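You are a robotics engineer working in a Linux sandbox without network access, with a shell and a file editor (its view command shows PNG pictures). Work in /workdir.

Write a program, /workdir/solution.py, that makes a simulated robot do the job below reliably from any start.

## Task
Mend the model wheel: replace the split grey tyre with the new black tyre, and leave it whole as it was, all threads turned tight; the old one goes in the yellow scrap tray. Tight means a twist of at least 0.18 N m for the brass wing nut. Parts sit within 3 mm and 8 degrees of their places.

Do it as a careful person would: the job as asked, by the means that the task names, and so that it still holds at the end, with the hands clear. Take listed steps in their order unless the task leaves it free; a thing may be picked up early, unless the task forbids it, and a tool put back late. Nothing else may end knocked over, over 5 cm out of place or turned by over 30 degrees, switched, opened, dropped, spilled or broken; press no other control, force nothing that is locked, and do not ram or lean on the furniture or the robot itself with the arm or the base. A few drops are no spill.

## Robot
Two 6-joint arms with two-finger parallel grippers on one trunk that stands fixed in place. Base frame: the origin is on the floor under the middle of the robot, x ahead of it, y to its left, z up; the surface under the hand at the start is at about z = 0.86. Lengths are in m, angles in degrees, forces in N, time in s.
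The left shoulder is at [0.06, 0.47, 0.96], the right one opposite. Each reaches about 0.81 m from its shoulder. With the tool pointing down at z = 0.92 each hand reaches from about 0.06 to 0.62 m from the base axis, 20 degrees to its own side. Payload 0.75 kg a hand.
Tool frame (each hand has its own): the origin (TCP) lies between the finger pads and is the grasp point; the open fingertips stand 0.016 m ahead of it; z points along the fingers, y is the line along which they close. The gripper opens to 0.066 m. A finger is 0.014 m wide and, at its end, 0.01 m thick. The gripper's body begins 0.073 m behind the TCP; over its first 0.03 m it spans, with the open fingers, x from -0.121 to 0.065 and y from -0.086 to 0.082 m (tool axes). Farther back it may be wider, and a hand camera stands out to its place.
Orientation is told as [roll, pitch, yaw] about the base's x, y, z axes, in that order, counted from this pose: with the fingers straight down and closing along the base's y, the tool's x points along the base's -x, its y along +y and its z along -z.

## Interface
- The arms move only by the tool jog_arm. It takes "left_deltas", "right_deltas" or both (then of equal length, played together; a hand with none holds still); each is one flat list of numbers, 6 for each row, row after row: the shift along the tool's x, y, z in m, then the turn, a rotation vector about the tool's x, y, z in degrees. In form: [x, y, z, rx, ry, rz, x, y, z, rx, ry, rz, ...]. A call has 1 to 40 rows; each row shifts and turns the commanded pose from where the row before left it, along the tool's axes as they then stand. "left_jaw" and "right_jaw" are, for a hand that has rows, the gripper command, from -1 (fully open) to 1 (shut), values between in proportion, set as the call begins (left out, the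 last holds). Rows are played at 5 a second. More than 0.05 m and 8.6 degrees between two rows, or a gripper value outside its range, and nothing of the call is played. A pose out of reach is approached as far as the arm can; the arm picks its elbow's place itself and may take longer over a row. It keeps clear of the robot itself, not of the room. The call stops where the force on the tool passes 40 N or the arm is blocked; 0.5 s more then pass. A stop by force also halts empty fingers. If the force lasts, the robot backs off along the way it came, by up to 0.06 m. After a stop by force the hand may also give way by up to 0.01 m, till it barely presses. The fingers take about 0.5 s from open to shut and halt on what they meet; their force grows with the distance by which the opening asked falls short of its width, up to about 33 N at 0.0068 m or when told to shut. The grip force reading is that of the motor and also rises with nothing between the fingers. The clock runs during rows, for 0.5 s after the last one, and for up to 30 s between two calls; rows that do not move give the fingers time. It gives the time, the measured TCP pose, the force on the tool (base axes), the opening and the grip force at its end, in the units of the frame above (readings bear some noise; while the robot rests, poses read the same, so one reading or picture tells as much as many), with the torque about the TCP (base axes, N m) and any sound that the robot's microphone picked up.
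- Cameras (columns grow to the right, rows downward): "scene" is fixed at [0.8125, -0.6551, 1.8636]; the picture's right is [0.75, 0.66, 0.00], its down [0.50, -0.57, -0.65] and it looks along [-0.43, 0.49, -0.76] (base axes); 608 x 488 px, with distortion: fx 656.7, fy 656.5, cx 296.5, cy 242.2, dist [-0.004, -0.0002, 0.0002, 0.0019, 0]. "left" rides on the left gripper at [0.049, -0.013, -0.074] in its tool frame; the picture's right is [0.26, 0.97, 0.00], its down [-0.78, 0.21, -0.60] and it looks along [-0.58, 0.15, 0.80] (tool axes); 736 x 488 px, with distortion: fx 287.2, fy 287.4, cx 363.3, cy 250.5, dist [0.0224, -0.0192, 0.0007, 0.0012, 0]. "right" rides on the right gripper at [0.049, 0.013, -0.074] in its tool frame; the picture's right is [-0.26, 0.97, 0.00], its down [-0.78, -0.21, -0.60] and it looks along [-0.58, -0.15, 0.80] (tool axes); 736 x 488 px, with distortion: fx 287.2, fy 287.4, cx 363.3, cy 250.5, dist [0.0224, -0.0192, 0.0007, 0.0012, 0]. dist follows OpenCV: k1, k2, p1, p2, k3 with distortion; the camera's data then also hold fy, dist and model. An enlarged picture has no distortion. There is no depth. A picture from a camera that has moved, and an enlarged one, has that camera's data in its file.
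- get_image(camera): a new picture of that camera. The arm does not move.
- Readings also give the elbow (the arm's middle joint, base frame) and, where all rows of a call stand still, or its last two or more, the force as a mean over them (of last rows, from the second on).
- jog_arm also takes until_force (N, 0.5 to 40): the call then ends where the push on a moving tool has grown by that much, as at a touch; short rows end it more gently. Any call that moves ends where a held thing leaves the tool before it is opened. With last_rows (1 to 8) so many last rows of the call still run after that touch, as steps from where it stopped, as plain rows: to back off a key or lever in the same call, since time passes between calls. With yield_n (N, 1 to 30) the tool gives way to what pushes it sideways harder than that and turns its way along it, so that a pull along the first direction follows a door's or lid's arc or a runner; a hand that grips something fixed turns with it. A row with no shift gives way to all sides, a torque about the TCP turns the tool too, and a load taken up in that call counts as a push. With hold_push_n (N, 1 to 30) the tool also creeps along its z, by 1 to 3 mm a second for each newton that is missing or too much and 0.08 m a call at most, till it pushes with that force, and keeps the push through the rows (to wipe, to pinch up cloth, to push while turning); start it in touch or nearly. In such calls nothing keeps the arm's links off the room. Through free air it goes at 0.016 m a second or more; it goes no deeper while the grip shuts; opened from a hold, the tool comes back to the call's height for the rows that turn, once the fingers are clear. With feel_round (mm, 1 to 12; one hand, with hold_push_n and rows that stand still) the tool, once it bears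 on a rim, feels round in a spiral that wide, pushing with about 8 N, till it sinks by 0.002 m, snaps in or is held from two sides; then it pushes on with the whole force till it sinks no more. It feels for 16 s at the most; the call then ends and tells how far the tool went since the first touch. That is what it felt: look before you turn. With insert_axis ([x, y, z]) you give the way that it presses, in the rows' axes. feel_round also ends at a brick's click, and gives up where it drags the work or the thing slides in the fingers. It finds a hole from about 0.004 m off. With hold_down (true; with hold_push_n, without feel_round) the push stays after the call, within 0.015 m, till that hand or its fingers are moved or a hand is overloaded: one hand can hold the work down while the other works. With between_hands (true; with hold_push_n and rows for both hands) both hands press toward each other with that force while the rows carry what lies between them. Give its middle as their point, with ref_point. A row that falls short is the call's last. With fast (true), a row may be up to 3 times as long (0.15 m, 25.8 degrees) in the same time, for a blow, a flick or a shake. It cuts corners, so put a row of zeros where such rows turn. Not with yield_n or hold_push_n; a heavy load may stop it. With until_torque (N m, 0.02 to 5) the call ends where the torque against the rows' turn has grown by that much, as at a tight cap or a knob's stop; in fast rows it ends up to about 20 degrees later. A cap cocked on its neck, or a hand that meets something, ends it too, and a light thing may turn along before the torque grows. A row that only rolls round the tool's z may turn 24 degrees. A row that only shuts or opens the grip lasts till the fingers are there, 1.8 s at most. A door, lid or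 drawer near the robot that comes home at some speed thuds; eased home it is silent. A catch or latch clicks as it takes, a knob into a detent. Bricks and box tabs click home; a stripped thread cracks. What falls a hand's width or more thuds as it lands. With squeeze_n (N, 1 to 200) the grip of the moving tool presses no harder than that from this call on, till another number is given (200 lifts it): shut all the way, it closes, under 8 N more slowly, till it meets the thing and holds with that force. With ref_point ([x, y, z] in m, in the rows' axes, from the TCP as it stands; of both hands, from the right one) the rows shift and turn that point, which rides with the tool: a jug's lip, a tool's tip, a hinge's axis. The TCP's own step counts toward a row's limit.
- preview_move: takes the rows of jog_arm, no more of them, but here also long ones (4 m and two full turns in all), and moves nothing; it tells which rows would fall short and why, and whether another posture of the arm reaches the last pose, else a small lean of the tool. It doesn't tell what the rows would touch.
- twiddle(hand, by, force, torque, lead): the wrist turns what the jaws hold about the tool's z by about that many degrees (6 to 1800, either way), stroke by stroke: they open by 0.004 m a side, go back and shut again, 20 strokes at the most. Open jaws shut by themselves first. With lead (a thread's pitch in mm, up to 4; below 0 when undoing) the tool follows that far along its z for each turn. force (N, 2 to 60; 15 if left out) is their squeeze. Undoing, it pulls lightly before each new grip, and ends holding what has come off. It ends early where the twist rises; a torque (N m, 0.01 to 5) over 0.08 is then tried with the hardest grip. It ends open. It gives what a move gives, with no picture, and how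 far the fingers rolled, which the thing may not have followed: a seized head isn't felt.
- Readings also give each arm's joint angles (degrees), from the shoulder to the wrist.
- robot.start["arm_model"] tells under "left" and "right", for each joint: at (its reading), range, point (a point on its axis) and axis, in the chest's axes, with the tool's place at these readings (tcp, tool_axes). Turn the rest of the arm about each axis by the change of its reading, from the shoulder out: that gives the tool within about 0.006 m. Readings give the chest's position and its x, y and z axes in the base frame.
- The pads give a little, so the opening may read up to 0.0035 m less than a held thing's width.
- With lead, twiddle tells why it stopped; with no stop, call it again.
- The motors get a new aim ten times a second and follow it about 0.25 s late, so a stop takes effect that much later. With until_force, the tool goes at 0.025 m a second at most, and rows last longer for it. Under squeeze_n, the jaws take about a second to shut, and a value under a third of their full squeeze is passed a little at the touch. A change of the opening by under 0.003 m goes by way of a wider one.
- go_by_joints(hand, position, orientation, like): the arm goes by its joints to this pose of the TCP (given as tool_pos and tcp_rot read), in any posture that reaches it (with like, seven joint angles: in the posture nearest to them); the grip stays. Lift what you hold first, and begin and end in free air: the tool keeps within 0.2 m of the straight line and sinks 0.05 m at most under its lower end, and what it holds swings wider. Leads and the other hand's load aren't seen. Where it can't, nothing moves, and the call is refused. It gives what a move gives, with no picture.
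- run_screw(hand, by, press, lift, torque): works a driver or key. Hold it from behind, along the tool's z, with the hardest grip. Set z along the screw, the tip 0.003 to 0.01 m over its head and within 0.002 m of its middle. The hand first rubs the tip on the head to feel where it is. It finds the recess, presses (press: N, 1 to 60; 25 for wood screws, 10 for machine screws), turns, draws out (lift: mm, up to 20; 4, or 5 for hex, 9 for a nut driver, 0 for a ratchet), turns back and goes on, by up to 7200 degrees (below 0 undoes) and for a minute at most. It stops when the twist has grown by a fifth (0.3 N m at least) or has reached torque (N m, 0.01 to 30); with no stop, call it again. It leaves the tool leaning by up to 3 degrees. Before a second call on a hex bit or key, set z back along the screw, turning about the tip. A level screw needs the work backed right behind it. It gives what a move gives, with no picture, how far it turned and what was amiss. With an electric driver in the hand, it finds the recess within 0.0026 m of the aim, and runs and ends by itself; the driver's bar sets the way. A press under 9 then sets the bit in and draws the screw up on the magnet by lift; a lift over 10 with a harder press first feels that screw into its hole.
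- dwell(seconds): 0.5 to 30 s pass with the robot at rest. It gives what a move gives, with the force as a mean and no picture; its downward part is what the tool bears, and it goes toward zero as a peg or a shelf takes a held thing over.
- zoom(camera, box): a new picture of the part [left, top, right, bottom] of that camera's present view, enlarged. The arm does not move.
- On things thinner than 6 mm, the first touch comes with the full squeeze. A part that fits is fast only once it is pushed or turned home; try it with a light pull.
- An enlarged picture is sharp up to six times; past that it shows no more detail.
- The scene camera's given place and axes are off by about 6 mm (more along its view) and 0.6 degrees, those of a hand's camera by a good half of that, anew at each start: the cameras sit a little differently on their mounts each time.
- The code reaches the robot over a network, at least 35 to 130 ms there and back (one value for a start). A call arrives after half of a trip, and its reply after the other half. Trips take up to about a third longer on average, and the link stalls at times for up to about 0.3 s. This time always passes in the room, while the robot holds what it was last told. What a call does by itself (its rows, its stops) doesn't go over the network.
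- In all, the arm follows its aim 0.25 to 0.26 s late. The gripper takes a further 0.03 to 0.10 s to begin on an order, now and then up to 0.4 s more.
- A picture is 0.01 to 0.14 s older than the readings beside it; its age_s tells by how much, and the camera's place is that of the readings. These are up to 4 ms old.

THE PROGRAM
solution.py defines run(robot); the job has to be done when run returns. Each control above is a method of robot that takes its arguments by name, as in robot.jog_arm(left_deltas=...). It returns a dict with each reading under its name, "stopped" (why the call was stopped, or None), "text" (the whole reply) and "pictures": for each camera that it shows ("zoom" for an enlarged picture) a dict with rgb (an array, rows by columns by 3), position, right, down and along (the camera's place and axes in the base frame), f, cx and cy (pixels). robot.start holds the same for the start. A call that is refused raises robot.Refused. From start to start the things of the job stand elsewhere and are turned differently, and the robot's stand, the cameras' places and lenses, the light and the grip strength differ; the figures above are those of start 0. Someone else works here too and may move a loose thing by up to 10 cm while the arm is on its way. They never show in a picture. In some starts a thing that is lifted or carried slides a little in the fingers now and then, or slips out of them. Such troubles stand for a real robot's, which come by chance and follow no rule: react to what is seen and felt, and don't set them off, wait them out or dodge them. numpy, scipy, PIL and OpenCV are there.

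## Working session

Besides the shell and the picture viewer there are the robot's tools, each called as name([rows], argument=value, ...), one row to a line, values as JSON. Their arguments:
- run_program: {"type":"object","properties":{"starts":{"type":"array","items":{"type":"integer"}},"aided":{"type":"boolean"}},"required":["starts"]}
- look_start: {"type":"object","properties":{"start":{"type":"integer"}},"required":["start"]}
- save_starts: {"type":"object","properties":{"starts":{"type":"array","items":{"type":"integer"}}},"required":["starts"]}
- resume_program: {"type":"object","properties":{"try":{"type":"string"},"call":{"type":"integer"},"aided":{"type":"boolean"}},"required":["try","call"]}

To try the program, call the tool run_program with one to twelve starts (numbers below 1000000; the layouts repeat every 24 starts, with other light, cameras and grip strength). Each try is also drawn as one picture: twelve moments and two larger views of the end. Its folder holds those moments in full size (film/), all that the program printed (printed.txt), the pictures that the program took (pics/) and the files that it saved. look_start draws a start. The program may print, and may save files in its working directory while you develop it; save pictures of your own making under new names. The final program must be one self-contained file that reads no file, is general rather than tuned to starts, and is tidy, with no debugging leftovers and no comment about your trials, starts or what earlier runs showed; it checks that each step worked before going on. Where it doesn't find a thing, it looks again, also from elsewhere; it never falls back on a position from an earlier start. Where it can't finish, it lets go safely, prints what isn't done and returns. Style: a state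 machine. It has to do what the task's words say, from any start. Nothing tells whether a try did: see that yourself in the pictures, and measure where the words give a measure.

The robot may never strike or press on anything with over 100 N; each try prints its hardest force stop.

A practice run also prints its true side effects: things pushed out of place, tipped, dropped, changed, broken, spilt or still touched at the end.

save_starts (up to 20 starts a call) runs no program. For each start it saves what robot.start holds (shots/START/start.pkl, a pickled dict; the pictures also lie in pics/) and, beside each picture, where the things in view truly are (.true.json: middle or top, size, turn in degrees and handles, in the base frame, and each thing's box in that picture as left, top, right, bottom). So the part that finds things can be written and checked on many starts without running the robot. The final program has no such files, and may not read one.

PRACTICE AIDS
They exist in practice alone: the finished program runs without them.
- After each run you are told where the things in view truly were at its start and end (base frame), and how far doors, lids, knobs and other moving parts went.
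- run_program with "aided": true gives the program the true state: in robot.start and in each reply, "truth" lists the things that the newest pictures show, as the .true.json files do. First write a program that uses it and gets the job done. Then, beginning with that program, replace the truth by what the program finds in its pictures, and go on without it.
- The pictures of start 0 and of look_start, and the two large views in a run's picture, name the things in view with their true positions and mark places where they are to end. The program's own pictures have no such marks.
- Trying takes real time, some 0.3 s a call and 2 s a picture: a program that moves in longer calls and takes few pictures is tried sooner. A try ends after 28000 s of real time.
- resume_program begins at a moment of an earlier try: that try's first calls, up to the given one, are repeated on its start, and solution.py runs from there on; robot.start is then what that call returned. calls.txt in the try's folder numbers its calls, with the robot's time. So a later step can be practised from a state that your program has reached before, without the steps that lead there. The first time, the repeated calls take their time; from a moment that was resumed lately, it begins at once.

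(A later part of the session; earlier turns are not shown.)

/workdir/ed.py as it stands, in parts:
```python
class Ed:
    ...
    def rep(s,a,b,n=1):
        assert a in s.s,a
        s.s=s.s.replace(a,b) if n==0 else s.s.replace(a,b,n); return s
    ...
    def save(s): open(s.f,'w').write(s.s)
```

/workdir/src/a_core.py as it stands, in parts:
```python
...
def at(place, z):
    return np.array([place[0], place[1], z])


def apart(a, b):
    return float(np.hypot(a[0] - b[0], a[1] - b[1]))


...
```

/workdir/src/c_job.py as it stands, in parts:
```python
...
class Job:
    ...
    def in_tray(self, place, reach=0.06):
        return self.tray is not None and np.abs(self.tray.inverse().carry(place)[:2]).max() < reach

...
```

```bash
cd /workdir && sed -n 1,400p src/c_job.py
```

```text
Grasp = namedtuple('Grasp', 'place axes opening width')
FINGER_GRID = np.array(list(product((-1, 0, 1), (-1, 1), (0, 1), np.arange(8) * 0.01))).T
GRIPPER_BODY = np.array([point for xs, half, z in (((-0.03, 0.03), 0.086, -0.07), ((0.04, 0.065), 0.03, -0.063), ((-0.121, -0.06), 0.025, -0.1))
                         for point in product(np.linspace(*xs, 5), np.linspace(-half, half, int(half / 0.006) + 1), [z])])


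def fingers(place, axes, gap):
    """Points on the fingers, which grow wider and thicker from their tips up."""
    x, y, outer, back = FINGER_GRID
    return place + np.c_[x * (0.007 + 0.38 * back), y * (gap / 2 + outer * (0.010 + 0.3 * back)), 0.016 - back] @ axes.T


def clears_table(place, axes):
    """Whether the gripper's body stays off the table at this pose."""
    corners = np.array(list(product((-0.121, 0.065), (-0.086, 0.086), [-0.073])))
    return place[2] + (corners @ axes[2]).min() > TABLE + 0.006


def solid(points):
    """The planes that bound these points and all that is under them."""
    return ConvexHull(np.vstack([points, points * [1, 1, 0] + 0.8 * UP])).equations


class Part:
    """A loose thing. The fingers open to `opening` for it and close on `width`, at `handle` over its foot.

    Its foot meets the axle at the height `entry` and is home at `seat`; `lies` are the other ways in which it can rest.
    `tint` is the colour that tells it from a part of the same shape.
    """

    def __init__(self, name, shape, width, opening, handle, entry, seat, lies, tint=None):
        self.name, self.shape, self.width, self.opening, self.tint = name, shape, width, opening, tint
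        self.handle, self.entry, self.seat = handle, entry, seat
        self.lies = [turn([np.radians(tilt), 0, 0]) @ spin(roll) for tilt, roll in lies]
        self.height = 2 * shape.middle[2]
        self.radius = np.hypot(*shape.points[:, :2].T).max()
        self.pose, self.doubt = None, 0.0

    def lowest(self, pose):
        return pose.carry(self.shape.points)[:, 2].min()

    def rests(self, place, levels, awkward=False):
        """The poses in which it may lie at a place."""
        ways = [spin(yaw) for yaw in range(0, self.shape.symmetry or 1, 10)]
        ways += [spin(yaw) @ lie for lie in self.lies * awkward for yaw in range(0, 360, 15)]
        return [Pose(at(place - axes @ self.shape.middle, level - self.lowest(Pose(np.zeros(3), axes))), axes)
                for axes in ways for level in levels]

    def near(self, pose):
        """The poses to try round one in which it should be."""
        yaws = range(-30, 31, 10) if self.shape.symmetry else [0]
        return [Pose(pose.place + rise * UP, spin(yaw) @ pose.axes) for yaw in yaws for rise in (0, -0.003, 0.003)]

    def grip(self):
        """Width, opening, handle and the fingertips' least height; a wing nut that has fallen over is taken by its wing tips."""
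        if self.shape is NUT and self.pose.tilt > 45:
            return 0.033, 0.052, 0.013, -0.0005
        return self.width, self.opening, self.handle, 0.0015

    def yaws(self):
        """The yaws of the hand that close the fingers squarely on it."""
        if self.shape is NUT:
            return self.pose.yaw + np.array([0, 180]) + 90 * (self.pose.tilt > 45)
        if 8 < self.pose.tilt < 172:
            return bearing(self.pose.axes[:, 2]) + np.array([0, 180])
        return np.arange(0, 360, 15)

    def grasps(self, loose):
        """The ways to take it as it lies. A loose grasp, whose width is unknown, only serves to move it into the open."""
        width, opening, handle, height = self.grip()
        middle, points = self.pose.carry(self.shape.middle if loose else handle * UP), self.pose.carry(self.shape.points)
        low, high = max(TABLE, points[:, 2].min()), points[:, 2].max()
        floors = [low + height] + ([PLATE + 0.0015] if loose and low < PLATE < high - 0.004 else [])
        for yaw, lean, floor in product(range(0, 360, 15) if loose else self.yaws(), range(-36, 53, 4), floors):
            axes = pointing_down(yaw, lean)
            place = middle - 0.010 * axes[:, 2]
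            place += UP * max(0.0, floor - fingers(place, axes, 0.0)[:, 2].min())
            span = 2 * np.abs((points - middle) @ axes[:, 1]).max()
            if not loose:
                yield Grasp(place, axes, opening, width), angle_between(self.pose.axes[:, 2], -axes[:, 2]) + 0.2 * abs(lean)
            elif span < 0.061:
                yield Grasp(place, axes, min(0.066, span + 0.012), None), 0.3 * abs(lean) + 2000 * (floor - floors[0])


class Job:
    TRAVEL = 0.985
    CLEAR = 0.948
    TIGHT = 0.33
    BLOCKED = 1000

    def __init__(self, robot):
        self.link = Link(robot)
        self.arms = [Arm(self.link, side, robot.start) for side in ('left', 'right')]
        first = robot.start['pictures']['scene']['rgb']
        self.scene_size, self.scene_white = np.array(first.shape[1::-1]), white_of(first)
        propped = [(tilt, 0) for tilt in (12, 24, 40, 56, 72, 90)]
        fallen = [(22, 0), (22, 90), (65, 0), (90, 19), (90, -19), (108, 0), (128, 0), (180, 0)]
        self.nut = Part('wing nut', NUT, 0.014, 0.040, 0.009, 0.933, 0.926, fallen)
        self.ring = Part('bead ring', RING, 0.042, 0.051, 0.0075, 0.933, 0.918, propped)
        self.old_tyre = Part('grey tyre', TYRE, 0.058, 0.066, 0.012, 0.918, 0.894, propped, 'grey')
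        self.new_tyre = Part('black tyre', TYRE, 0.058, 0.066, 0.012, 0.918, 0.894, propped, 'black')
        self.rim = Part('rim', RIM, 0.030, 0.050, 0.021, 0.897, 0.890, propped)
        self.parts = self.nut, self.ring, self.old_tyre, self.new_tyre, self.rim
        self.main = self.busy = self.axle = self.stand = self.tray = self.overview = None
        self.part = self.held = self.width = None
        self.calibrated, self.binned, self.refitted, self.tight = [], False, False, False

    # Seeing

    def scene(self, point=None, radius=None):
        """A picture from the fixed camera: all of its view, or the ball round a point."""
        size = self.scene_size
        half, middle = size / 2, size / 2
        if point is not None:
            half = half * np.clip(2 * radius * self.overview.scale(point) / size[1], 1 / 6, 1)
            middle = np.clip(self.overview.project(point), half, size - half)
        box = [int(round(v)) for v in np.r_[middle - half, middle + half]]
        view = View(self.link.call('zoom', camera='scene', box=box)['pictures']['zoom'], self.scene_white)
        if point is None:
            self.overview = view
        return view

    def close_up(self, arm, part, pose, margin):
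        """A picture of a part's place, from this hand or, with none, from the fixed camera."""
        middle, radius = pose.carry(part.shape.middle), part.shape.radius + margin
        return arm.look(arm.box_round(ball(middle, radius))) if arm else self.scene(middle, radius)

    def spot(self, arm, part, reach=0.012):
        """Look closely at a part that should be lying about where it was last known to be."""
        self.part = part
        view = self.close_up(arm, part, part.pose, reach)
        part.pose, mark = match([view], part.shape, part.near(part.pose), reach, [3, 3, 3, 3, 3, 8])
        part.doubt = part.doubt + 0.07 if mark < 0.3 else 0.0
        if part.doubt:
            raise Mishap(f'the {part.name} is not as it should be')
        if part is self.ring:
            part.pose = right_side_out(view, part.pose)

    def in_tray(self, place, reach=0.06):
        return self.tray is not None and np.abs(self.tray.inverse().carry(place)[:2]).max() < reach

    def leads(self, part, afar):
        """Where a lost part may be: the camera that shows it, the place and the levels. Goes on to other viewpoints."""
        arm, chart = self.main, Chart(self.axle, 0.34)

        def on_table(eye):
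            view = eye.look() if eye else self.scene()
            patches = chart.patches(view, part.shape.colour, TABLE + part.height / 2, part.radius / 2 + part.width / 4, 8)
            places = [place for place, mark in patches if mark > 0.12]
            if part is self.nut:
                places = sorted(places, key=lambda place: self.in_tray(place, 0.075))
            return [(eye, place, [TABLE, TABLE + 0.006]) for place in places[:4]]

        if afar and self.binned:
            yield None, self.tray.place, [TABLE + 0.004]
        for roll in [None] * afar + [0, 120, -120]:
            if roll is not None:
                yaw = arm.azimuth(self.axle) + roll
                self.travel(arm, at(self.axle - 0.02 * along(yaw), 1.0), pointing_down(yaw))
                yield arm, self.axle, np.arange(min(part.seat, 0.918), part.entry + 0.003, 0.004)
                yield from on_table(arm)
            self.park(self.busy)
            yield from on_table(None)
        for corner in product((-0.025, 0.025), (-0.025, 0.025), [0]) if self.tray else []:
            yield None, self.tray.carry(corner), [TABLE + 0.004]

    def trust(self, view, part, pose):
        """What a match is worth: the tyres differ only in tint, and the yellow tray's edges mimic the brass nut."""
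        if part.tint:
            if any(tyre.pose and np.linalg.norm(pose.place - tyre.pose.place) < 0.015 for tyre in (self.old_tyre, self.new_tyre)):
                return 0.0
            return tinted(view, part.shape, pose, part.tint) if pose.tilt < 20 else 1.0
        return 0.7 if part is self.nut and self.in_tray(pose.place, 0.075) else 1.0

    def locate(self, part, afar=False):
        """The pose of a part. If that isn't known, it is looked for: first on the axle, or first from afar."""
        self.part, found, best = part, part.pose, 0.3
        for eye, place, levels in self.leads(part, afar) if found is None else []:
            view = self.close_up(eye, part, Pose(at(place, np.mean(levels))), 0.03)
            pose, mark = match([view], part.shape, part.rests(place, levels, True), 0.025, [3, 3, 3, 4, 4, 8], keep=8)
            mark *= self.trust(view, part, pose)
            if mark > best:
                sink = 0.0 if eye else part.lowest(pose) - TABLE - 0.004 * self.in_tray(pose.place)
                found, best = Pose(pose.place - sink * UP, pose.axes), mark
            if best > 0.38 + part.doubt:
                break
        if found is None:
            raise Mishap(f'the {part.name} is not to be found')
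        part.pose = found
        return found

    def see_tray(self, views):
        self.tray, mark = Chart(self.axle, 0.34).square(views, 'yellow', TABLE + 0.018, 0.12)
        note('tray', rel(self.tray.place), self.tray.yaw, mark, true_of('tray') and rel(true_of('tray')['centre'] + DBG['off']))  #D
        if mark < 0.25:
            self.tray = None
            raise Mishap('the scrap tray is not to be seen')

    def on_axle(self, part):
        pose = self.locate(part)
        return apart(pose.place, self.axle) < 0.04 and part.lowest(pose) > 0.88

    def seated(self, part):
        pose = self.locate(part)
        return apart(pose.place, self.axle) < 0.004 and abs(pose.place[2] - part.seat) < 0.003 and pose.tilt < 5

    def check_grip(self, arm):
        if not -0.006 < arm.now().gap - self.width < 0.002:
            raise Mishap(f'the {self.part.name} is not well in the hand')

    def in_hand(self, arm):
        """See how the part sits in the fingers; the angle between its axis and theirs."""
        self.check_grip(arm)
        view = self.close_up(arm, self.part, Pose(*arm.pose()) * self.held, 0.008)
        guesses = [view.tool * Pose([0, 0, dz], turn([0, np.radians(pitch), 0])) * self.held
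                   for dz in (0, -0.003, 0.003, 0.006) for pitch in (0, -8, 8, -16, 16)]
        pose, mark = match([view], self.part.shape, guesses, 0.008, [3, 1, 3, 3, 6, 10], view.tool.axes)
        if mark < 0.25:
            raise Mishap(f'the {self.part.name} is not seen in the hand')
        self.held = view.tool.inverse() * pose
        note('held', self.part.name, self.held.place * 1000, np.degrees(self.held.axes[:2, 2]), self.held.yaw)  #D
        return angle_between(self.held.axes[:, 2], -UP)

    def ground(self, part):
        """What is round about, but for this part: a chart of the bare table, and the solids that are known."""
        ignore = None if self.held else (part.pose.carry(part.shape.middle), part.radius + 0.008)
        chart = Chart(self.axle, 0.34).survey([self.scene(), self.busy.look()], ignore)
        square = np.array(list(product((-1, 1), (-1, 1), [0])))
        things = [self.stand.carry(square * half + (top - TABLE) * UP) for half, top in ((0.036, PLATE), (0.009, 0.897))]
        things += [other.pose.carry(other.shape.points[::3]) for other in self.parts if other.pose and other is not part]
        if self.tray:
            wall = square * [0.002, 0.06, 0] + [0.059, 0, 0.024]
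            things += [self.tray.carry(wall @ spin(side).T) for side in range(0, 360, 90)]
        support = TABLE if self.held else part.lowest(part.pose) + 0.004
        return chart, [solid(points) for points in things if points[:, 2].max() > support]

    # Moving

    @staticmethod
    def rise(arm, height):
        for _ in range(4):
            place, axes = arm.pose()
            if place[2] > height - 0.006:
                break
            arm.move(*arm.reachable(at(place, height + 0.004), axes), step=0.02)

    def park(self, arm):
        self.rise(arm, 1.04)
        arm.move(np.array([0.30, 0.42 * arm.outward, 1.10]), pointing_down(0))

    def travel(self, arm, place, axes=None):
        """Go to a pose by way of a height that clears the wheel, with the other arm out of the way."""
        if self.busy not in (None, arm):
            self.park(self.busy)
        self.busy = arm
        axes = pointing_down(arm.azimuth(place)) if axes is None else axes
        here, here_axes = arm.pose()
        if apart(here, place) > 0.02 or angle_between(axes[:, 1], here_axes[:, 1]) > 20:
            self.rise(arm, self.TRAVEL)
            arm.move(*arm.reachable(at(place, max(place[2], self.TRAVEL + 0.004)), axes), step=0.025)
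        arm.move(*arm.reachable(place, axes), step=0.02)

    def clear_over(self, top, height, by_wheel):
        """The place this high over a thing's top; next to the wheel it is no lower than the given level."""
        return at(top, max(top[2] + height, by_wheel * (apart(top, self.axle) < 0.1)))

    def calibrate(self, arm, shape, pose, coarse=None):
        """Learn how far the hand and its camera are from where they are read, by rolling the hand over a part."""
        coarse, coarse_pose = coarse or (shape, pose)
        top = pose.carry(2 * shape.middle)
        hover, views, hits, box = self.clear_over(top, 0.045, 0.975), [], [], None
        arm.error = np.zeros(15)
        self.travel(arm, hover + 0.035 * UP)
        for roll in (0, 90, -90, -165):
            for _ in range(2):
                arm.move(*arm.reachable(hover, pointing_down(arm.azimuth(hover) + roll)))
            if box is None:
                tips = Pose(*arm.pose()).carry([[0.01, side * 0.04, 0.016] for side in (-1, 1)])
                box = arm.box_round(np.vstack([ball(top - 0.02 * UP, 0.055), tips]))
            view = arm.look(box)
            guesses = [Pose(coarse_pose.place + rise * UP, coarse_pose.axes) for rise in np.arange(-3, 4) * 0.004]
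            seen, mark = match([view], coarse, guesses, 0.035, [4, 4, 8, 5, 5, 0.1])
            if mark > 0.25:
                views.append(view)
                hits.append(edges_near(view, coarse, seen, 0.0005))
                adjust(arm, views, hits, coarse_pose)
        tips = find_tips(views) if len(views) > 2 else None
        if tips is not None:
            adjust(arm, views, hits, coarse_pose, tips)
            for reach in (0.002, 0.001, 0.0005):
                adjust(arm, views, [edges_near(view, shape, pose, reach) for view in views], pose, tips)
            note('cal', np.degrees(arm.error[:6]), arm.error[6:12] * 1000, np.degrees(arm.error[12:]), likeness(views, shape, pose))  #D
            [record([view], shape, pose) for view in views]  #D
        if tips is None or likeness(views, shape, pose) < 0.3:
            arm.error = np.zeros(15)
            raise Mishap('the hand cannot be set true')
        self.calibrated.append(arm)

    # Handling

    def awkwardness(self, arm, place, axes, gaps, ground):
        """What speaks against this pose of the hand, in degrees of lean: crowded fingers and a strained wrist."""
        chart, solids = ground
        points = np.vstack([fingers(place, axes, gap) for gap in gaps] + [place + GRIPPER_BODY @ axes.T])
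        points = points[points[:, 2] < 0.955]
        clear = min([(points @ planes[:, :3].T + planes[:, 3]).max(axis=1).min() for planes in solids], default=1.0)
        room = (chart.room_at(points) + 10 * np.maximum(points[:, 2] - 0.885, 0)).min()
        roll, bend = abs(wrap(yaw_of(axes) - arm.azimuth(place))), arm.bend(place, axes)
        return (self.BLOCKED * (clear < 0.001) + 3000 * max(0, 0.008 - clear) + 2000 * max(0, 0.012 - room)
                + roll / 20 + 100 * (roll > 160) + 3 * max(0, 25 - bend, bend - 110))

    def best_grasp(self, part, ground, costs, like=None):
        """The arm and the grasp that take this part best; costs holds the arms to choose from, with what speaks against each."""
        for loose in (False, True):
            options = [(cost + costs[arm] + self.awkwardness(arm, grasp.place, grasp.axes, (grasp.opening, grasp.width or part.width), ground)
                        + (0 if like is None else 20 * np.linalg.norm(rotvec_of(grasp.axes @ like.T))), arm, grasp)
                       for grasp, cost in part.grasps(loose) for arm in costs
                       if clears_table(grasp.place, grasp.axes) and arm.slack(*arm.above(grasp.place, grasp.axes, 0.03)) > -0.003]
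            cost, arm, grasp = min(options, key=lambda option: option[0], default=(self.BLOCKED, None, None))
            if cost < self.BLOCKED:
                note('grasp', part.name, arm.side, 'loose' * loose, 'roll', wrap(yaw_of(grasp.axes) - arm.azimuth(part.pose.place)), 'lean', np.degrees(-(spin(-arm.azimuth(grasp.place)) @ grasp.axes)[:2, 2]), 'cost', cost)  #D
                return arm, grasp
        raise Mishap(f'no hand can get at the {part.name}')

    def set_true(self, arm, near):
        """Calibrate the second arm on a round part that lies flat, as near to this place as may be."""
        flat = [part for part in (self.ring, self.old_tyre, self.new_tyre)
                if part.pose and part.pose.tilt < 8 and (part is self.ring or not self.on_axle(part))]
        if not flat:
            raise Mishap('there is nothing to set the hand true by')
        self.part = min(flat, key=lambda part: apart(part.pose.place, near) + apart(part.pose.place, arm.shoulder))
        self.calibrate(arm, self.part.shape, self.part.pose)

    def go_over(self, arm, part, grasp, facing=False):
        """Hover over a grasp, clear of the part, or so that the fingers face it; tells how high."""
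        height = self.clear_over(at(grasp.place, part.pose.carry(part.shape.points)[:, 2].max()), 0.030, 0.955)[2] - grasp.place[2]
        back = 0.6 * facing * height * at(grasp.axes[:, 2], 0.0)
        self.travel(arm, *arm.above(grasp.place - back, grasp.axes, height))
        return height

    def take(self, part, takers):
        """Go over a part, look at it, close the fingers on it and lift it clear; the arm, and whether its grasp is square."""
        arms = [self.main] if self.on_axle(part) else self.arms
        ground = self.ground(part)
        arm, grasp = self.best_grasp(part, ground, {arm: 0 if arm in takers else 30 if arm in self.calibrated else 55 for arm in arms})
        if arm not in self.calibrated:
            self.set_true(arm, grasp.place)
        arm.open_to(0.066, 1)
        for _ in range(3):
            self.go_over(arm, part, grasp, facing=True)
            self.spot(arm, part, 0.02)
            before, grasp = grasp, self.best_grasp(part, ground, {arm: 0}, grasp.axes)[1]
            if angle_between(before.axes[:, 2], grasp.axes[:, 2]) < 10:
                break
        height = self.go_over(arm, part, grasp)
        arm.open_to(grasp.opening, 1)
        arm.approach(grasp.place, grasp.axes, height)
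        if arm.creep(grasp.place, slack=0.002) > 0.004:
            raise Mishap(f'the fingers do not get down to the {part.name}')
        arm.centre(grasp.place, 0.0008)
        if grasp.width is None:
            part.pose = Pose(at(part.pose.carry(part.shape.middle), part.lowest(part.pose)))
        self.shut(arm, part, grasp.width)
        self.lift(arm)
        return arm, grasp.width is not None

    def shut(self, arm, part, width):
        arm.open_to(0, 5)
        self.part, self.width = part, width or arm.now().gap
        self.check_grip(arm)
        self.held = Pose(*arm.pose()).inverse() * part.pose

    def carried(self, arm):
        return Pose(*arm.pose()) * self.held

    def lift(self, arm):
        """Raise the held part: straight up the axle, or first out from under the wheel."""
        pose, (place, axes) = self.carried(arm), arm.pose()
        middle = pose.carry(self.part.shape.middle)
        overhung = self.part.radius + 0.034 - apart(middle, self.axle)
        if apart(pose.place, self.axle) < 0.015:
            arm.creep(at(pose.place, max(self.part.entry + 0.003, pose.place[2] + 0.002)), self.held.place, ease=0)
        elif overhung > 0 and self.part.lowest(pose) < 0.88:
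            arm.move(*arm.reachable(place + (overhung + 0.003) * along(bearing(middle - self.axle)) + 0.012 * UP, axes), step=0.008)
        self.rise(arm, arm.pose()[0][2] + 0.02)
        self.check_grip(arm)

    def standing(self, place, yaw, lean=90):
        """The tool's pose that stands the held part at a place, as upright as this much lean allows."""
        axes = pointing_down(yaw)
        righted = rotvec_of(righting(axes @ self.held.axes[:, 2]))
        axes = turn(righted * min(1.0, np.radians(lean) / (np.linalg.norm(righted) + 1e-9))) @ axes
        return place - axes @ self.held.place, axes

    def setting_down(self, arm, place, yaw):
        """A pose in reach at which the held part, or else a fingertip, meets the level of this place."""
        for lean in range(56, -1, -2):
            tool_place, axes = arm.reachable(*self.standing(place, yaw, lean))
```

```bash
cd /workdir && sed -n 400,760p src/c_job.py; cat src/z_debug.py; cat build.py; cat lg.sh sh.py ed.py
```

```text
            tool_place, axes = arm.reachable(*self.standing(place, yaw, lean))
            pose = Pose(tool_place, axes) * self.held
            low = min(self.part.lowest(pose), fingers(tool_place, axes, self.width)[:, 2].min())
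            tool_place = tool_place + place - at(pose.carry(self.part.shape.middle), low)
            if clears_table(tool_place, axes):
                break
        return tool_place, axes

    def let_go(self, arm):
        part = self.part
        part.pose, self.held = self.carried(arm), None
        arm.open_to(max(part.opening, self.width + 0.008), 4)
        self.rise(arm, arm.pose()[0][2] + part.height + 0.016)

    def put_down(self, arm, place, ground=None, look=True):
        """Set the held part down at a place and see how it came to rest; with no look, it has to be looked for again."""
        part = self.part

        def cost(yaw):
            tool_place, axes = self.setting_down(arm, place, yaw)
            gaps = self.width, max(part.opening, self.width + 0.008)
            crowding = self.awkwardness(arm, tool_place, axes, gaps, ground) if ground else abs(yaw - arm.azimuth(place))
            return crowding + (Pose(tool_place, axes) * self.held).tilt

        yaw = min(arm.azimuth(place) + np.arange(-150, 151, 15), key=cost)
        self.travel(arm, *arm.above(*self.setting_down(arm, place, yaw), 0.035))
        if look:
            self.in_hand(arm)
        tool_place, axes = self.setting_down(arm, place, yaw)
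        arm.approach(tool_place, axes, 0.018)
        arm.creep(tool_place - 0.002 * UP, slack=0.004)
        self.let_go(arm)
        note('let go', part.name, 'tilt', part.pose.tilt)  #D
        level = look and part.pose.tilt < 30
        part.pose = Pose(at(part.pose.place, place[2]), righting(part.pose.axes[:, 2]) @ part.pose.axes) if level else None
        if level:
            self.spot(arm, part)

    def set_aside(self, arm, taker, look=True):
        """Put the held part on the bare table near the wheel, where the taker can get it too."""
        self.rise(arm, self.TRAVEL)
        ground = self.ground(self.part)
        chart, radius = ground[0], self.part.radius
        places = np.dstack([chart.places, np.full(chart.room.shape, TABLE + 0.05)])
        spare = np.min([one.slack(places, FINGERS_DOWN) + 0.03 * (one is not self.main) for one in (arm, taker)], axis=0)
        away = np.linalg.norm(chart.places - self.axle[:2], axis=-1)
        worth = (4 * np.minimum(chart.room - radius, 0.035) + np.minimum(spare, 0.05) + 2 * np.minimum(spare, 0)
                 - 0.5 * away - 4 * np.maximum(0.105 - away, 0) - (chart.room < radius + 0.005))
        cell = np.unravel_index(worth.argmax(), worth.shape)
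        note('spot', places[cell] - self.axle, chart.room[cell], spare[cell])  #D
        self.put_down(arm, at(chart.places[cell], TABLE), ground, look)

    def take_off(self, part):
        arm, square = self.take(part, [self.main])
        self.set_aside(arm, self.main, square)

    def fetch(self, part, takers, skew):
        """Get a part into the hand of one of the takers, askew by so many degrees at most; it may be set down on the way."""
        for _ in range(8):
            arm, square = self.take(part, takers)
            if square and arm in takers and self.in_hand(arm) <= skew:
                return arm
            self.set_aside(arm, takers[0], square)
        raise Failed(f'the {part.name} cannot be taken squarely')

    def put_on(self, arm, part, skew, roll=0):
        """Lower the held part onto the axle till its foot is down at its seat; a nut only as far as the thread."""
        yaw, home = arm.azimuth(self.axle) + roll, part.entry - 0.001 if part is self.nut else part.seat
        middle = (part.entry + home) / 2
        self.travel(arm, *arm.above(*self.standing(at(self.axle, middle), yaw), self.CLEAR + 0.008 - middle))
        for shift in 0.0012 * np.array([[0, 0, 0], [1, 0, 0], [-1, 0, 0], [0, 1, 0], [0, -1, 0]]):
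            if self.in_hand(arm) > skew + 3:
                break
            arm.approach(*self.standing(at(self.axle + shift, middle), yaw), self.CLEAR - middle)
            goal = at(self.axle + shift, home - 0.002)
            short = arm.creep(goal, self.held.place, step=0.002, ease=0.004 * (part is not self.nut))
            note('came to', self.carried(arm).place[2])  #D
            self.check_grip(arm)
            if short < 0.005:
                return
            self.lift(arm)
        raise Mishap(f'the {part.name} does not go onto the axle')

    def fit(self, part, skew):
        """One try at seating a part on the axle, with a look at how it sits."""
        arm = self.fetch(part, [self.main], skew)
        self.put_on(arm, part, skew)
        self.let_go(arm)
        self.spot(arm, part)

    # The wing nut

    def see_nut(self):
        """Look at the nut on the stud, between the open fingers; the height of its foot."""
        nut = self.part = self.nut
        view = self.close_up(self.main, nut, nut.pose, 0.008)
        guesses = nut.rests(self.axle, nut.pose.place[2] + np.array([-0.0015, 0.0015]))
        pose, mark = match([view], NUT, guesses, 0.005, [1, 1, 3, 2, 2, 10])
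        if mark < 0.3 or apart(pose.place, self.axle) > 0.004:
            raise Mishap('the wing nut is not on the stud')
        nut.pose = Pose(at(self.axle, pose.place[2]), spin(pose.yaw))
        return pose.place[2]

    def on_stud(self):
        return self.on_axle(self.nut) and apart(self.nut.pose.place, self.axle) < 0.004 and self.nut.pose.tilt < 15

    def grip_nut(self, sense):
        """Grip the nut on the stud with the hand rolled back for a stroke; sense 1 undoes it."""
        arm, nut = self.main, self.nut
        azimuth = arm.azimuth(self.axle)
        place = at(self.axle, max(0.9465, nut.pose.place[2] + 0.018))
        axes = pointing_down(azimuth + sense * (wrap(sense * (nut.pose.yaw - azimuth) + 70, 180) - 70))
        if apart(arm.pose()[0], place) > 0.005 or arm.pose()[0][2] > place[2] + 0.012:
            self.travel(arm, *arm.above(place, axes, 0.03))
            arm.open_to(nut.opening, 1)
            arm.approach(place, axes, 0.02)
        else:
            arm.roll_to(wrap(yaw_of(axes) - azimuth))
        if arm.pose()[0][2] < 0.9442:
            arm.creep(at(place, 0.9455))
        elif arm.pose()[0][2] > place[2] + 0.002:
            arm.creep(place + 0.001 * UP, step=0.002)
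        arm.centre(place, 0.0008)
        self.shut(arm, nut, nut.width)

    def release_nut(self):
        arm = self.main
        self.nut.pose, self.held = Pose(self.nut.pose.place, spin(self.carried(arm).yaw)), None
        arm.open_to(self.nut.opening)
        return self.see_nut()

    # States

    def find_wheel(self):
        for arm in self.arms:
            self.park(arm)
        self.axle, best = None, 0.25
        for place, _ in Chart([0.45, 0.0], 0.4).patches(self.scene(), 'red', 0.924, 0.021, 3):
            guesses = [Pose(at(place, TABLE), spin(yaw)) for yaw in range(0, 90, 5)]
            wheel, mark = match([self.scene(place - 0.03 * UP, 0.065)], WHEEL, guesses, 0.012, [3, 3, 3, 1, 1, 5])
            if mark > best:
                break
        else:
            raise Mishap('the wheel is not to be found')
        self.axle = at(wheel.carry([0, 0, 0.06]), TABLE)
        self.main = self.busy = min(self.arms, key=lambda arm: apart(self.axle, arm.shoulder))
        align(self)  #D
        self.stand = Pose(self.axle, spin(wheel.yaw))
        self.see_tray([self.overview])
        for part in (self.nut, self.ring, self.old_tyre, self.rim):
            part.pose = Pose(at(self.axle, part.seat))
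        self.locate(self.new_tyre, afar=True)
        self.calibrate(self.main, WHEEL, self.stand, (RING, Pose(at(self.axle, self.ring.seat))))
        self.see_nut()
        return self.undo_nut

    def undo_nut(self):
        """Half turns, till the nut has climbed the thread and climbs no more; the wheel has to stay down as it is lifted."""
        arm, nut = self.main, self.nut
        if not self.on_stud():
            return self.remove_nut
        heights = [nut.pose.place[2]]
        while len(heights) < 6 or heights[-1] < nut.seat + 0.004 or sum(heights[-2:]) - sum(heights[-6:-4]) > 0.0024:
            if len(heights) > 30:
                raise Failed('the wing nut does not come loose')
            self.grip_nut(1)
            arm.roll_to(110)
            heights.append(self.release_nut())
        note('heights', np.array(heights) * 1000)  #D
        self.grip_nut(1)
        arm.roll_to(110)
        foot = self.carried(arm).place
        arm.creep(foot + 0.003 * UP, self.held.place, ease=0)
        view = self.close_up(arm, self.ring, self.ring.pose, 0.008)
        ring, mark = match([view], RING, self.ring.near(self.ring.pose), 0.004, [2, 2, 3, 2, 2, 1])
        if mark > 0.25 and ring.place[2] > self.ring.seat + 0.002:
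            arm.creep(foot - 0.001 * UP, self.held.place)
            self.release_nut()
            return self.undo_nut
        self.lift(arm)
        self.set_aside(arm, arm)
        return self.remove_nut

    def remove_nut(self):
        if not self.on_axle(self.nut):
            return self.start_nut if self.refitted else self.remove_ring
        self.take_off(self.nut)
        return self.remove_nut

    def remove_ring(self):
        if not self.on_axle(self.ring):
            return self.scrap_tyre
        self.take_off(self.ring)
        return self.remove_ring

    def scrapped(self):
        """Whether the grey tyre lies on the floor of the tray."""
        if self.tray is None:
            self.park(self.busy)
            self.see_tray([self.scene()])
        tyre = self.locate(self.old_tyre)
        return self.in_tray(tyre.place, 0.036) and self.old_tyre.lowest(tyre) < TABLE + 0.012 and tyre.tilt < 12

    def scrap_tyre(self):
        """A tyre that has fallen into the tray is taken up once more, if it can be, and set down properly."""
        if self.scrapped() and self.binned:
            return self.inspect if self.tight else self.fit_tyre
        self.binned = self.scrapped()
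        swings = {arm: arm.swing_for(self.tray.place + 0.05 * UP, FINGERS_DOWN) for arm in self.arms}
        takers = [arm for arm in self.arms if swings[arm] <= max(22, min(swings.values()))]
        arm, self.binned = self.fetch(self.old_tyre, takers, 30), False
        for _ in range(3):
            place = self.tray.place
            self.travel(arm, at(place - 0.03 * along(arm.azimuth(place)), self.TRAVEL + 0.02))
            self.see_tray([self.scene(), arm.look()])
            if apart(place, self.tray.place) < 0.015:
                break
        if arm.swing_for(self.tray.place + 0.05 * UP, FINGERS_DOWN) > 36:
            raise Mishap('the scrap tray is beyond this arm')
        self.put_down(arm, self.tray.place + 0.004 * UP)
        self.binned = True
        return self.scrap_tyre

    def rim_seated(self):
        if self.rim.pose is not None:
            self.travel(self.main, at(self.axle, self.TRAVEL))
            self.spot(self.main, self.rim)
        return self.seated(self.rim)

    def fit_tyre(self):
        tyre = self.new_tyre
        if self.seated(tyre):
            return self.fit_ring
        if self.on_axle(tyre):
            self.take_off(tyre)
        elif self.rim_seated():
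            self.fit(tyre, 26)
        else:
            self.fit(self.rim, 15)
        return self.fit_tyre

    def fit_ring(self):
        if self.seated(self.ring):
            return self.start_nut
        self.fit(self.ring, 14)
        return self.fit_ring

    def start_nut(self):
        """Set the nut on the stud and give it most of a turn."""
        self.refitted = True
        if self.on_stud():
            return self.drive_nut
        arm = self.fetch(self.nut, [self.main], 6)
        self.put_on(arm, self.nut, 6, 140)
        self.nut.pose = self.carried(arm)
        arm.roll_to(-140, 14)
        arm.nudge(0.008 * UP)
        self.release_nut()
        return self.drive_nut

    def drive_nut(self):
        """Half turns, till the nut meets the ring."""
        arm, nut = self.main, self.nut
        if not self.on_stud():
            return self.start_nut
        heights = [nut.pose.place[2]]
        while len(heights) < 7 or heights[-1] < heights[-7] - 0.001:
            self.grip_nut(-1)
            met = arm.roll_to(-110, 10, until_torque=0.12)['stopped']
            heights.append(self.release_nut())
            if met and heights[-1] < nut.seat + 0.002:
                note('heights', np.array(heights) * 1000)  #D
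                return self.tighten_nut
        note('heights', np.array(heights) * 1000)  #D
        return self.undo_nut

    def tighten_nut(self):
        arm, twists = self.main, [0.0]
        self.locate(self.nut)
        self.grip_nut(-1)
        while np.mean(twists[-2:]) < self.TIGHT and arm.roll_angle() > -150 and len(twists) < 80:
            arm.jog([0, 0, 0, 0, 0, 1.5] * 2 + STILL * 3)
            twists.append(arm.now().torque[2])
        note('twists', *twists)  #D
        self.release_nut()
        self.tight = np.mean(twists[-2:]) >= self.TIGHT
        return self.inspect if self.tight else self.drive_nut

    def inspect(self):
        self.travel(self.main, at(self.axle, self.TRAVEL))
        for part in (self.nut, self.ring):
            self.locate(part)
            self.spot(self.main, part)
            if not self.seated(part):
                raise Failed(f'the {part.name} is not in its place')
        self.park(self.busy)
        self.see_tray([self.scene()])
        self.old_tyre.pose = None
        self.locate(self.old_tyre, afar=True)
        return None if self.scrapped() else self.scrap_tyre

    def aloft(self, arm):
        """Whether a part is in the hand and would fall if it were let go."""
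        if self.held is None or arm.now().gap < 0.002:
            return False
        pose = self.carried(arm)
        return self.part.lowest(pose) > (self.part.entry + 0.001 if apart(pose.place, self.axle) < 0.006 else TABLE + 0.012)

    def recover(self):
        """After a mishap: set down what is still in the hand, get clear, and forget where the part was."""
        arm, part = self.busy, self.part
        if arm is None:
            return
        try:
            if self.aloft(arm):
                self.width = arm.now().gap
                self.set_aside(arm, self.main, look=False)
        finally:
            self.held = None
            if part:
                part.pose = None
            arm.open_to(max(0.04, arm.now().gap + 0.01))
            self.rise(arm, self.TRAVEL)
            arm.open_to(0.066, 1)

    def withdraw(self):
        if self.busy:
            self.park(self.busy)


def run(robot):
    job = Job(robot)
    state, trouble, mishaps = job.find_wheel, None, 0
    for _ in range(60):
        try:
            if trouble:
                job.recover()
            trouble = None
            enter(job, state)  #D
            state = state()
        except (Mishap, robot.Refused) as mishap:
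            print('Mishap:', mishap)
            note('MISHAP', mishap)  #D
            trouble, mishaps = mishap, mishaps + 1
        except Exception as failure:
            note(traceback.format_exc())  #D
            trouble = failure
            break
        if state is None or mishaps > 12:
            break
    for step in [job.recover] * bool(trouble) + [job.withdraw]:
        try:
            step()
        except Exception as failure:
            print('While clearing the hands:', failure)
    if state is None:
        print('Done: the new tyre is on, the wing nut is tight and the old tyre is in the tray.')
    else:
        print(f'Not done: "{state.__name__.replace("_", " ")}" and the steps after it;', trouble or 'too many tries')


import pickle, sys, time, traceback
np.set_printoptions(precision=1, suppress=True, linewidth=220)
DBG = {'job': None, 'off': np.zeros(3), 'n': 0, 'calls': 0, 'log': open('log.txt', 'w'), 'truth': {}, 't0': time.time()}
_call = Link.call
def _counted(self, control, **a):
    r = _call(self, control, **a); DBG['calls'] += 1
    for t in r.get('truth') or []:
        if 'centre' in t: DBG['truth'][t['name']] = (t, DBG['calls'])
    return r
Link.call = _counted
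def fmt(v):
    if isinstance(v, (float, np.floating)): return f'{v:.4f}'.rstrip('0') if abs(v) < 2 else f'{v:.1f}'
    if isinstance(v, np.ndarray) and np.abs(v).max() < 0.5: return np.array2string(v, precision=3)
    return str(v)
def note(*a):
    print(f"#{DBG['calls']}", *map(fmt, a), file=DBG['log'], flush=True)
def rel(p):
    j = DBG['job']
    return (p - (j.axle * [1, 1, 0] if j and j.axle is not None else 0)) * 1000
def trace(arm, rows, reply):
    n = arm.now()
    if not hasattr(arm, 'aim'): arm.aim = Reading(arm.link.robot.start, arm.side)
    for r in np.reshape(rows, (-1, 6)):
        arm.aim.place = arm.aim.place + arm.aim.axes @ r[:3]; arm.aim.axes = arm.aim.axes @ turn(np.radians(r[3:]))
    extra = [k for k in reply if 'reach' in k or 'sound' in k or 'heard' in k or 'micro' in k]
    if reply['stopped'] or any('reach' in k for k in extra): arm.aim = arm.now()
    p, R = arm.pose(); j = DBG['job']; az = arm.azimuth(p); M = spin(az).T
    who = [f.name for f in traceback.extract_stack()[-7:-2] if f.name not in ('jog', 'run', '<module>')][-3:]
    held = f" foot={rel(j.carried(arm).place)} lean={np.degrees((M @ R @ j.held.axes)[:2, 2])}" if j and j.held else f" p={rel(p)} lean={np.degrees(-(M @ R)[:2, 2])}"
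    note(' ', '/'.join(who), f"{arm.side[0]}{held} roll={wrap(yaw_of(R) - az):.0f} aim={M @ (arm.aim.place - n.place) * 1000} gap={n.gap * 1000:.1f} F={M @ n.force} Tz={n.torque[2]}", reply['stopped'] or '', [(k, reply[k]) for k in extra] or '')
NAMES = {id(NUT): 'brass wing nut', id(RING): 'red bead ring', id(TYRE): 'tyre', id(RIM): 'rim', id(WHEEL): 'wheel'}
def true_of(name):
    for k, (t, n) in DBG['truth'].items():
        if k.endswith(name) and n >= DBG['calls'] - 1: return t
def record(views, shape, pose):
    v = views[0]; DBG['n'] += 1; name = NAMES.get(id(shape), '?'); name = DBG['job'].part.name if name == 'tyre' else name; m = likeness(views, shape, pose); t = true_of(name)
    tr = f"| true {rel(np.array(t['centre']) + DBG['off']) - [0, 0, shape.middle[2] * 1000]} tilt {t['tilt']} yaw {t['yaw']}" if t else ''
    who = traceback.extract_stack()[-3].name
    note(f"SEE{DBG['n']}", who, name, rel(pose.carry(shape.middle) - shape.middle), f'tilt {pose.tilt:.1f} yaw {pose.yaw:.0f} m={m:.2f}', tr)
    im = np.ascontiguousarray((255 * (v.rgb / 255.) ** 0.8).astype(np.uint8)); P, U, N = shape.outline(v, pose)
    for u, q in zip(U, edges_near(v, shape, pose, 0.0004)[3]): cv2.circle(im, tuple(u.round().astype(int)), 2, (0, 255, 0) if q > 0.3 else (255, 0, 255), -1)
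    cv2.putText(im, f"{DBG['n']} #{DBG['calls']} {who} {name} {m:.2f}", (5, 28), 0, 0.9, (0, 255, 255), 2)
    cv2.imwrite(f"see{DBG['n']:03d}.jpg", im[:, :, ::-1])
    pickle.dump(dict(call=DBG['calls'], name=name, who=who, f=v.f, middle=v.middle, place=v.place, axes=v.axes, tool=(v.tool.place, v.tool.axes) if v.arm else None, pose=(pose.place, pose.axes), true=t, off=DBG['off'], white=v.white, m=m), open(f"see{DBG['n']:03d}.pkl", 'wb'))
def align(job):
    t = DBG['truth'].get('red bead ring')
    if t: DBG['off'] = (job.axle - t[0]['centre']) * [1, 1, 0]
    note('axle', job.axle * 1000, 'off', DBG['off'] * 1000)
def save(name, *things):
    class P(pickle.Pickler):
        def persistent_id(self, o):
            if isinstance(o, Link): return 'link'
            if isinstance(o, (type, Shape)):
                return next((k for k, v in globals().items() if v is o and k[0].isupper()), None)
        def reducer_override(self, o):
            if type(o).__name__ == 'View': return type(None), ()
            if globals().get(type(o).__name__) is type(o): return object.__new__, (type(o),), o.__dict__
            return NotImplemented
    P(open(name, 'wb')).dump(things)
def restore(link, path):
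    class U(pickle.Unpickler):
        def persistent_load(self, n): return link if n == 'link' else globals()[n]
    return U(open(path, 'rb')).load()
def enter(job, state):
    DBG['job'] = job
    line = f"== {state.__name__} call {DBG['calls']} t={job.link.reply['clock']:.0f} real={time.time() - DBG['t0']:.0f}"
    note(line)
    save(f"state{DBG['calls']}.pkl", job, state.__name__, DBG['off'])
import sys
parts=[open(f'src/{n}.py').read() for n in ('a_core','b_vision','c_job')]
text=''.join(parts)
if len(sys.argv)>1 and sys.argv[1]=='final':
    text=''.join(l for l in text.splitlines(True) if not l.rstrip().endswith('#D'))
else:
    text+=open('src/z_debug.py').read()+''.join(open(f).read() for f in sys.argv[1:])
compile(text,'solution.py','exec'); open('solution.py','w').write(text)
#!/bin/bash
# summary of a run's log without the jog lines
grep -v "  [a-z_<>]*/" runs/$1/log.txt | cut -c1-${2:-170}
import sys,cv2
from dev import sheet
ims=[]
for a in sys.argv[1:]:
    run,ns=a.split(':')
    for n in ns.split(','):
        ims.append(cv2.imread(f'runs/{run}/see{int(n):03d}.jpg')[:,:,::-1])
sheet(ims,min(3,len(ims)),'tmp/s.png',520)
class Ed:
    def __init__(s,f): s.f='/workdir/src/'+f+'.py'; s.s=open(s.f).read()
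    def rep(s,a,b,n=1):
        assert a in s.s,a
        s.s=s.s.replace(a,b) if n==0 else s.s.replace(a,b,n); return s
    def between(s,a,b,new):
        i=s.s.index(a); j=s.s.index(b,i+1) if b else len(s.s); s.s=s.s[:i]+new+s.s[j:]; return s
    def save(s): open(s.f,'w').write(s.s)
```

```bash
cd /workdir && cp -r src tmp/src_v4 && PYTHONPATH=. python3 - <<'E'
from ed import Ed
e=Ed('c_job')
e.rep("range(-36, 53, 4)","range(-28, 41, 4)")
e.rep("for lean in range(56, -1, -2):","for lean in range(44, -1, -2):")
e.rep('''        """The place this high over a thing's top; next to the wheel it is no lower than the given level."""
        return at(top, max(top[2] + height, by_wheel * (apart(top, self.axle) < 0.1)))''','''        """The place this high over a thing's top; it clears the tray, and next to the wheel it is no lower than the given level."""
        return at(top, max(top[2] + height, 0.92 * self.in_tray(top, 0.1), by_wheel * (apart(top, self.axle) < 0.1)))''')
e.save()
E
python3 build.py && python3 -c "import solution"; cat src/x_drop.py src/x_juggle.py
```

```text
PLAN = {'wing nut': 0.8, 'bead ring': 0.4, 'grey tyre': 0.5, 'black tyre': 0.5}
_jog = Arm.jog
def _dropping(self, rows, jaw=None, **o):
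    j = DBG['job']
    if 'rng' not in DBG:
        DBG['rng'] = np.random.default_rng(int(abs(self.link.robot.start['left_tool_pos'][0] * 1e7 + self.link.robot.start['right_tool_pos'][1] * 1e5)) + SEED); DBG['dropped'] = set()
    names = [f.name for f in traceback.extract_stack()]
    if j and j.held and 'travel' in names and 'rise' not in names and 'recover' not in names and self.pose()[0][2] > 0.975 and len(rows) > 6:
        key = j.part.name, 'put_on' in names
        if key not in DBG['dropped']:
            DBG['dropped'].add(key)
            if DBG['rng'].random() < PLAN[j.part.name]:
                n = int(DBG['rng'].integers(0, len(rows) // 6 + 1))
                if n: _jog(self, rows[:6 * n])
                note('FORCED DROP', *key, rel(j.carried(self).place))
                _jog(self, rows[6 * n:6 * n + 6] + STILL * 2, jaw=-1); _jog(self, STILL * 3, jaw=1)
                raise Mishap('forced drop of ' + j.part.name)
    return _jog(self, rows, jaw, **o)
Arm.jog = _dropping
SEED = 0


def run(robot):
    job = Job(robot); DBG['job'] = job
    rng = np.random.default_rng(int(abs(robot.start['left_tool_pos'][0] * 1e7 + robot.start['right_tool_pos'][1] * 1e5)) + SEED)
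    def attempt(f, n=4):
        for k in range(n):
            try:
                if k: job.recover()
                return f()
            except (Mishap, robot.Refused) as m:
                note('MISHAP', m); print('  mishap:', str(m)[:90])
        raise Failed('gave up')
    def until(state, goal):
        while state != goal:
            enter(job, state); state = attempt(state)
    def drop(arm, part, flip):
        way = along(job.main.azimuth(job.axle) + 180 + rng.uniform(-130, 130))
        p = at(job.axle + rng.uniform(0.03, 0.10) * way, 0.98); p[0] = max(p[0], job.axle[0] - 0.055)
        axes = pointing_down(arm.azimuth(p) + rng.uniform(-90, 90))
        if flip: axes = axes @ turn(np.radians([rng.choice([-1, 1]) * rng.uniform(25, 45), rng.uniform(-20, 20), 0]))
        job.travel(arm, p, axes); note('FORCED DROP', part.name, rel(p))
        try: arm.open_to(0.066, 4)
        except Mishap: pass
        job.held = None; job.recover()
        job.scene(); t = true_of(NAMES[id(part.shape)] if part.shape is not TYRE else part.name)
        print(part.name, 'call', DBG['calls'], 'lies', t and (rel(np.array(t['centre']) + DBG['off']), t['tilt']))
    def juggle(part, skew, n, flip):
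        for k in range(n + 1):
            enter(job, job.fetch); c = DBG['calls']
            arm = attempt(lambda: job.fetch(part, [job.main], skew))
            t = true_of(NAMES[id(part.shape)] if part.shape is not TYRE else part.name)
            print('  in hand after', DBG['calls'] - c, 'calls, tilt', t and t['tilt'])
            if k < n: drop(arm, part, flip)
        attempt(lambda: job.set_aside(arm, arm))
    try:
        until(job.find_wheel, job.remove_ring)
        try: juggle(job.nut, 6, NUTS, True)
        except Failed as e: print('FAILED', e); job.recover()
        until(job.remove_ring, job.scrap_tyre)
        juggle(job.ring, 14, RINGS, True)
    except Exception as e:
        note(traceback.format_exc()); print('FAILED', e)
SEED, NUTS, RINGS = 0, 2, 3
```

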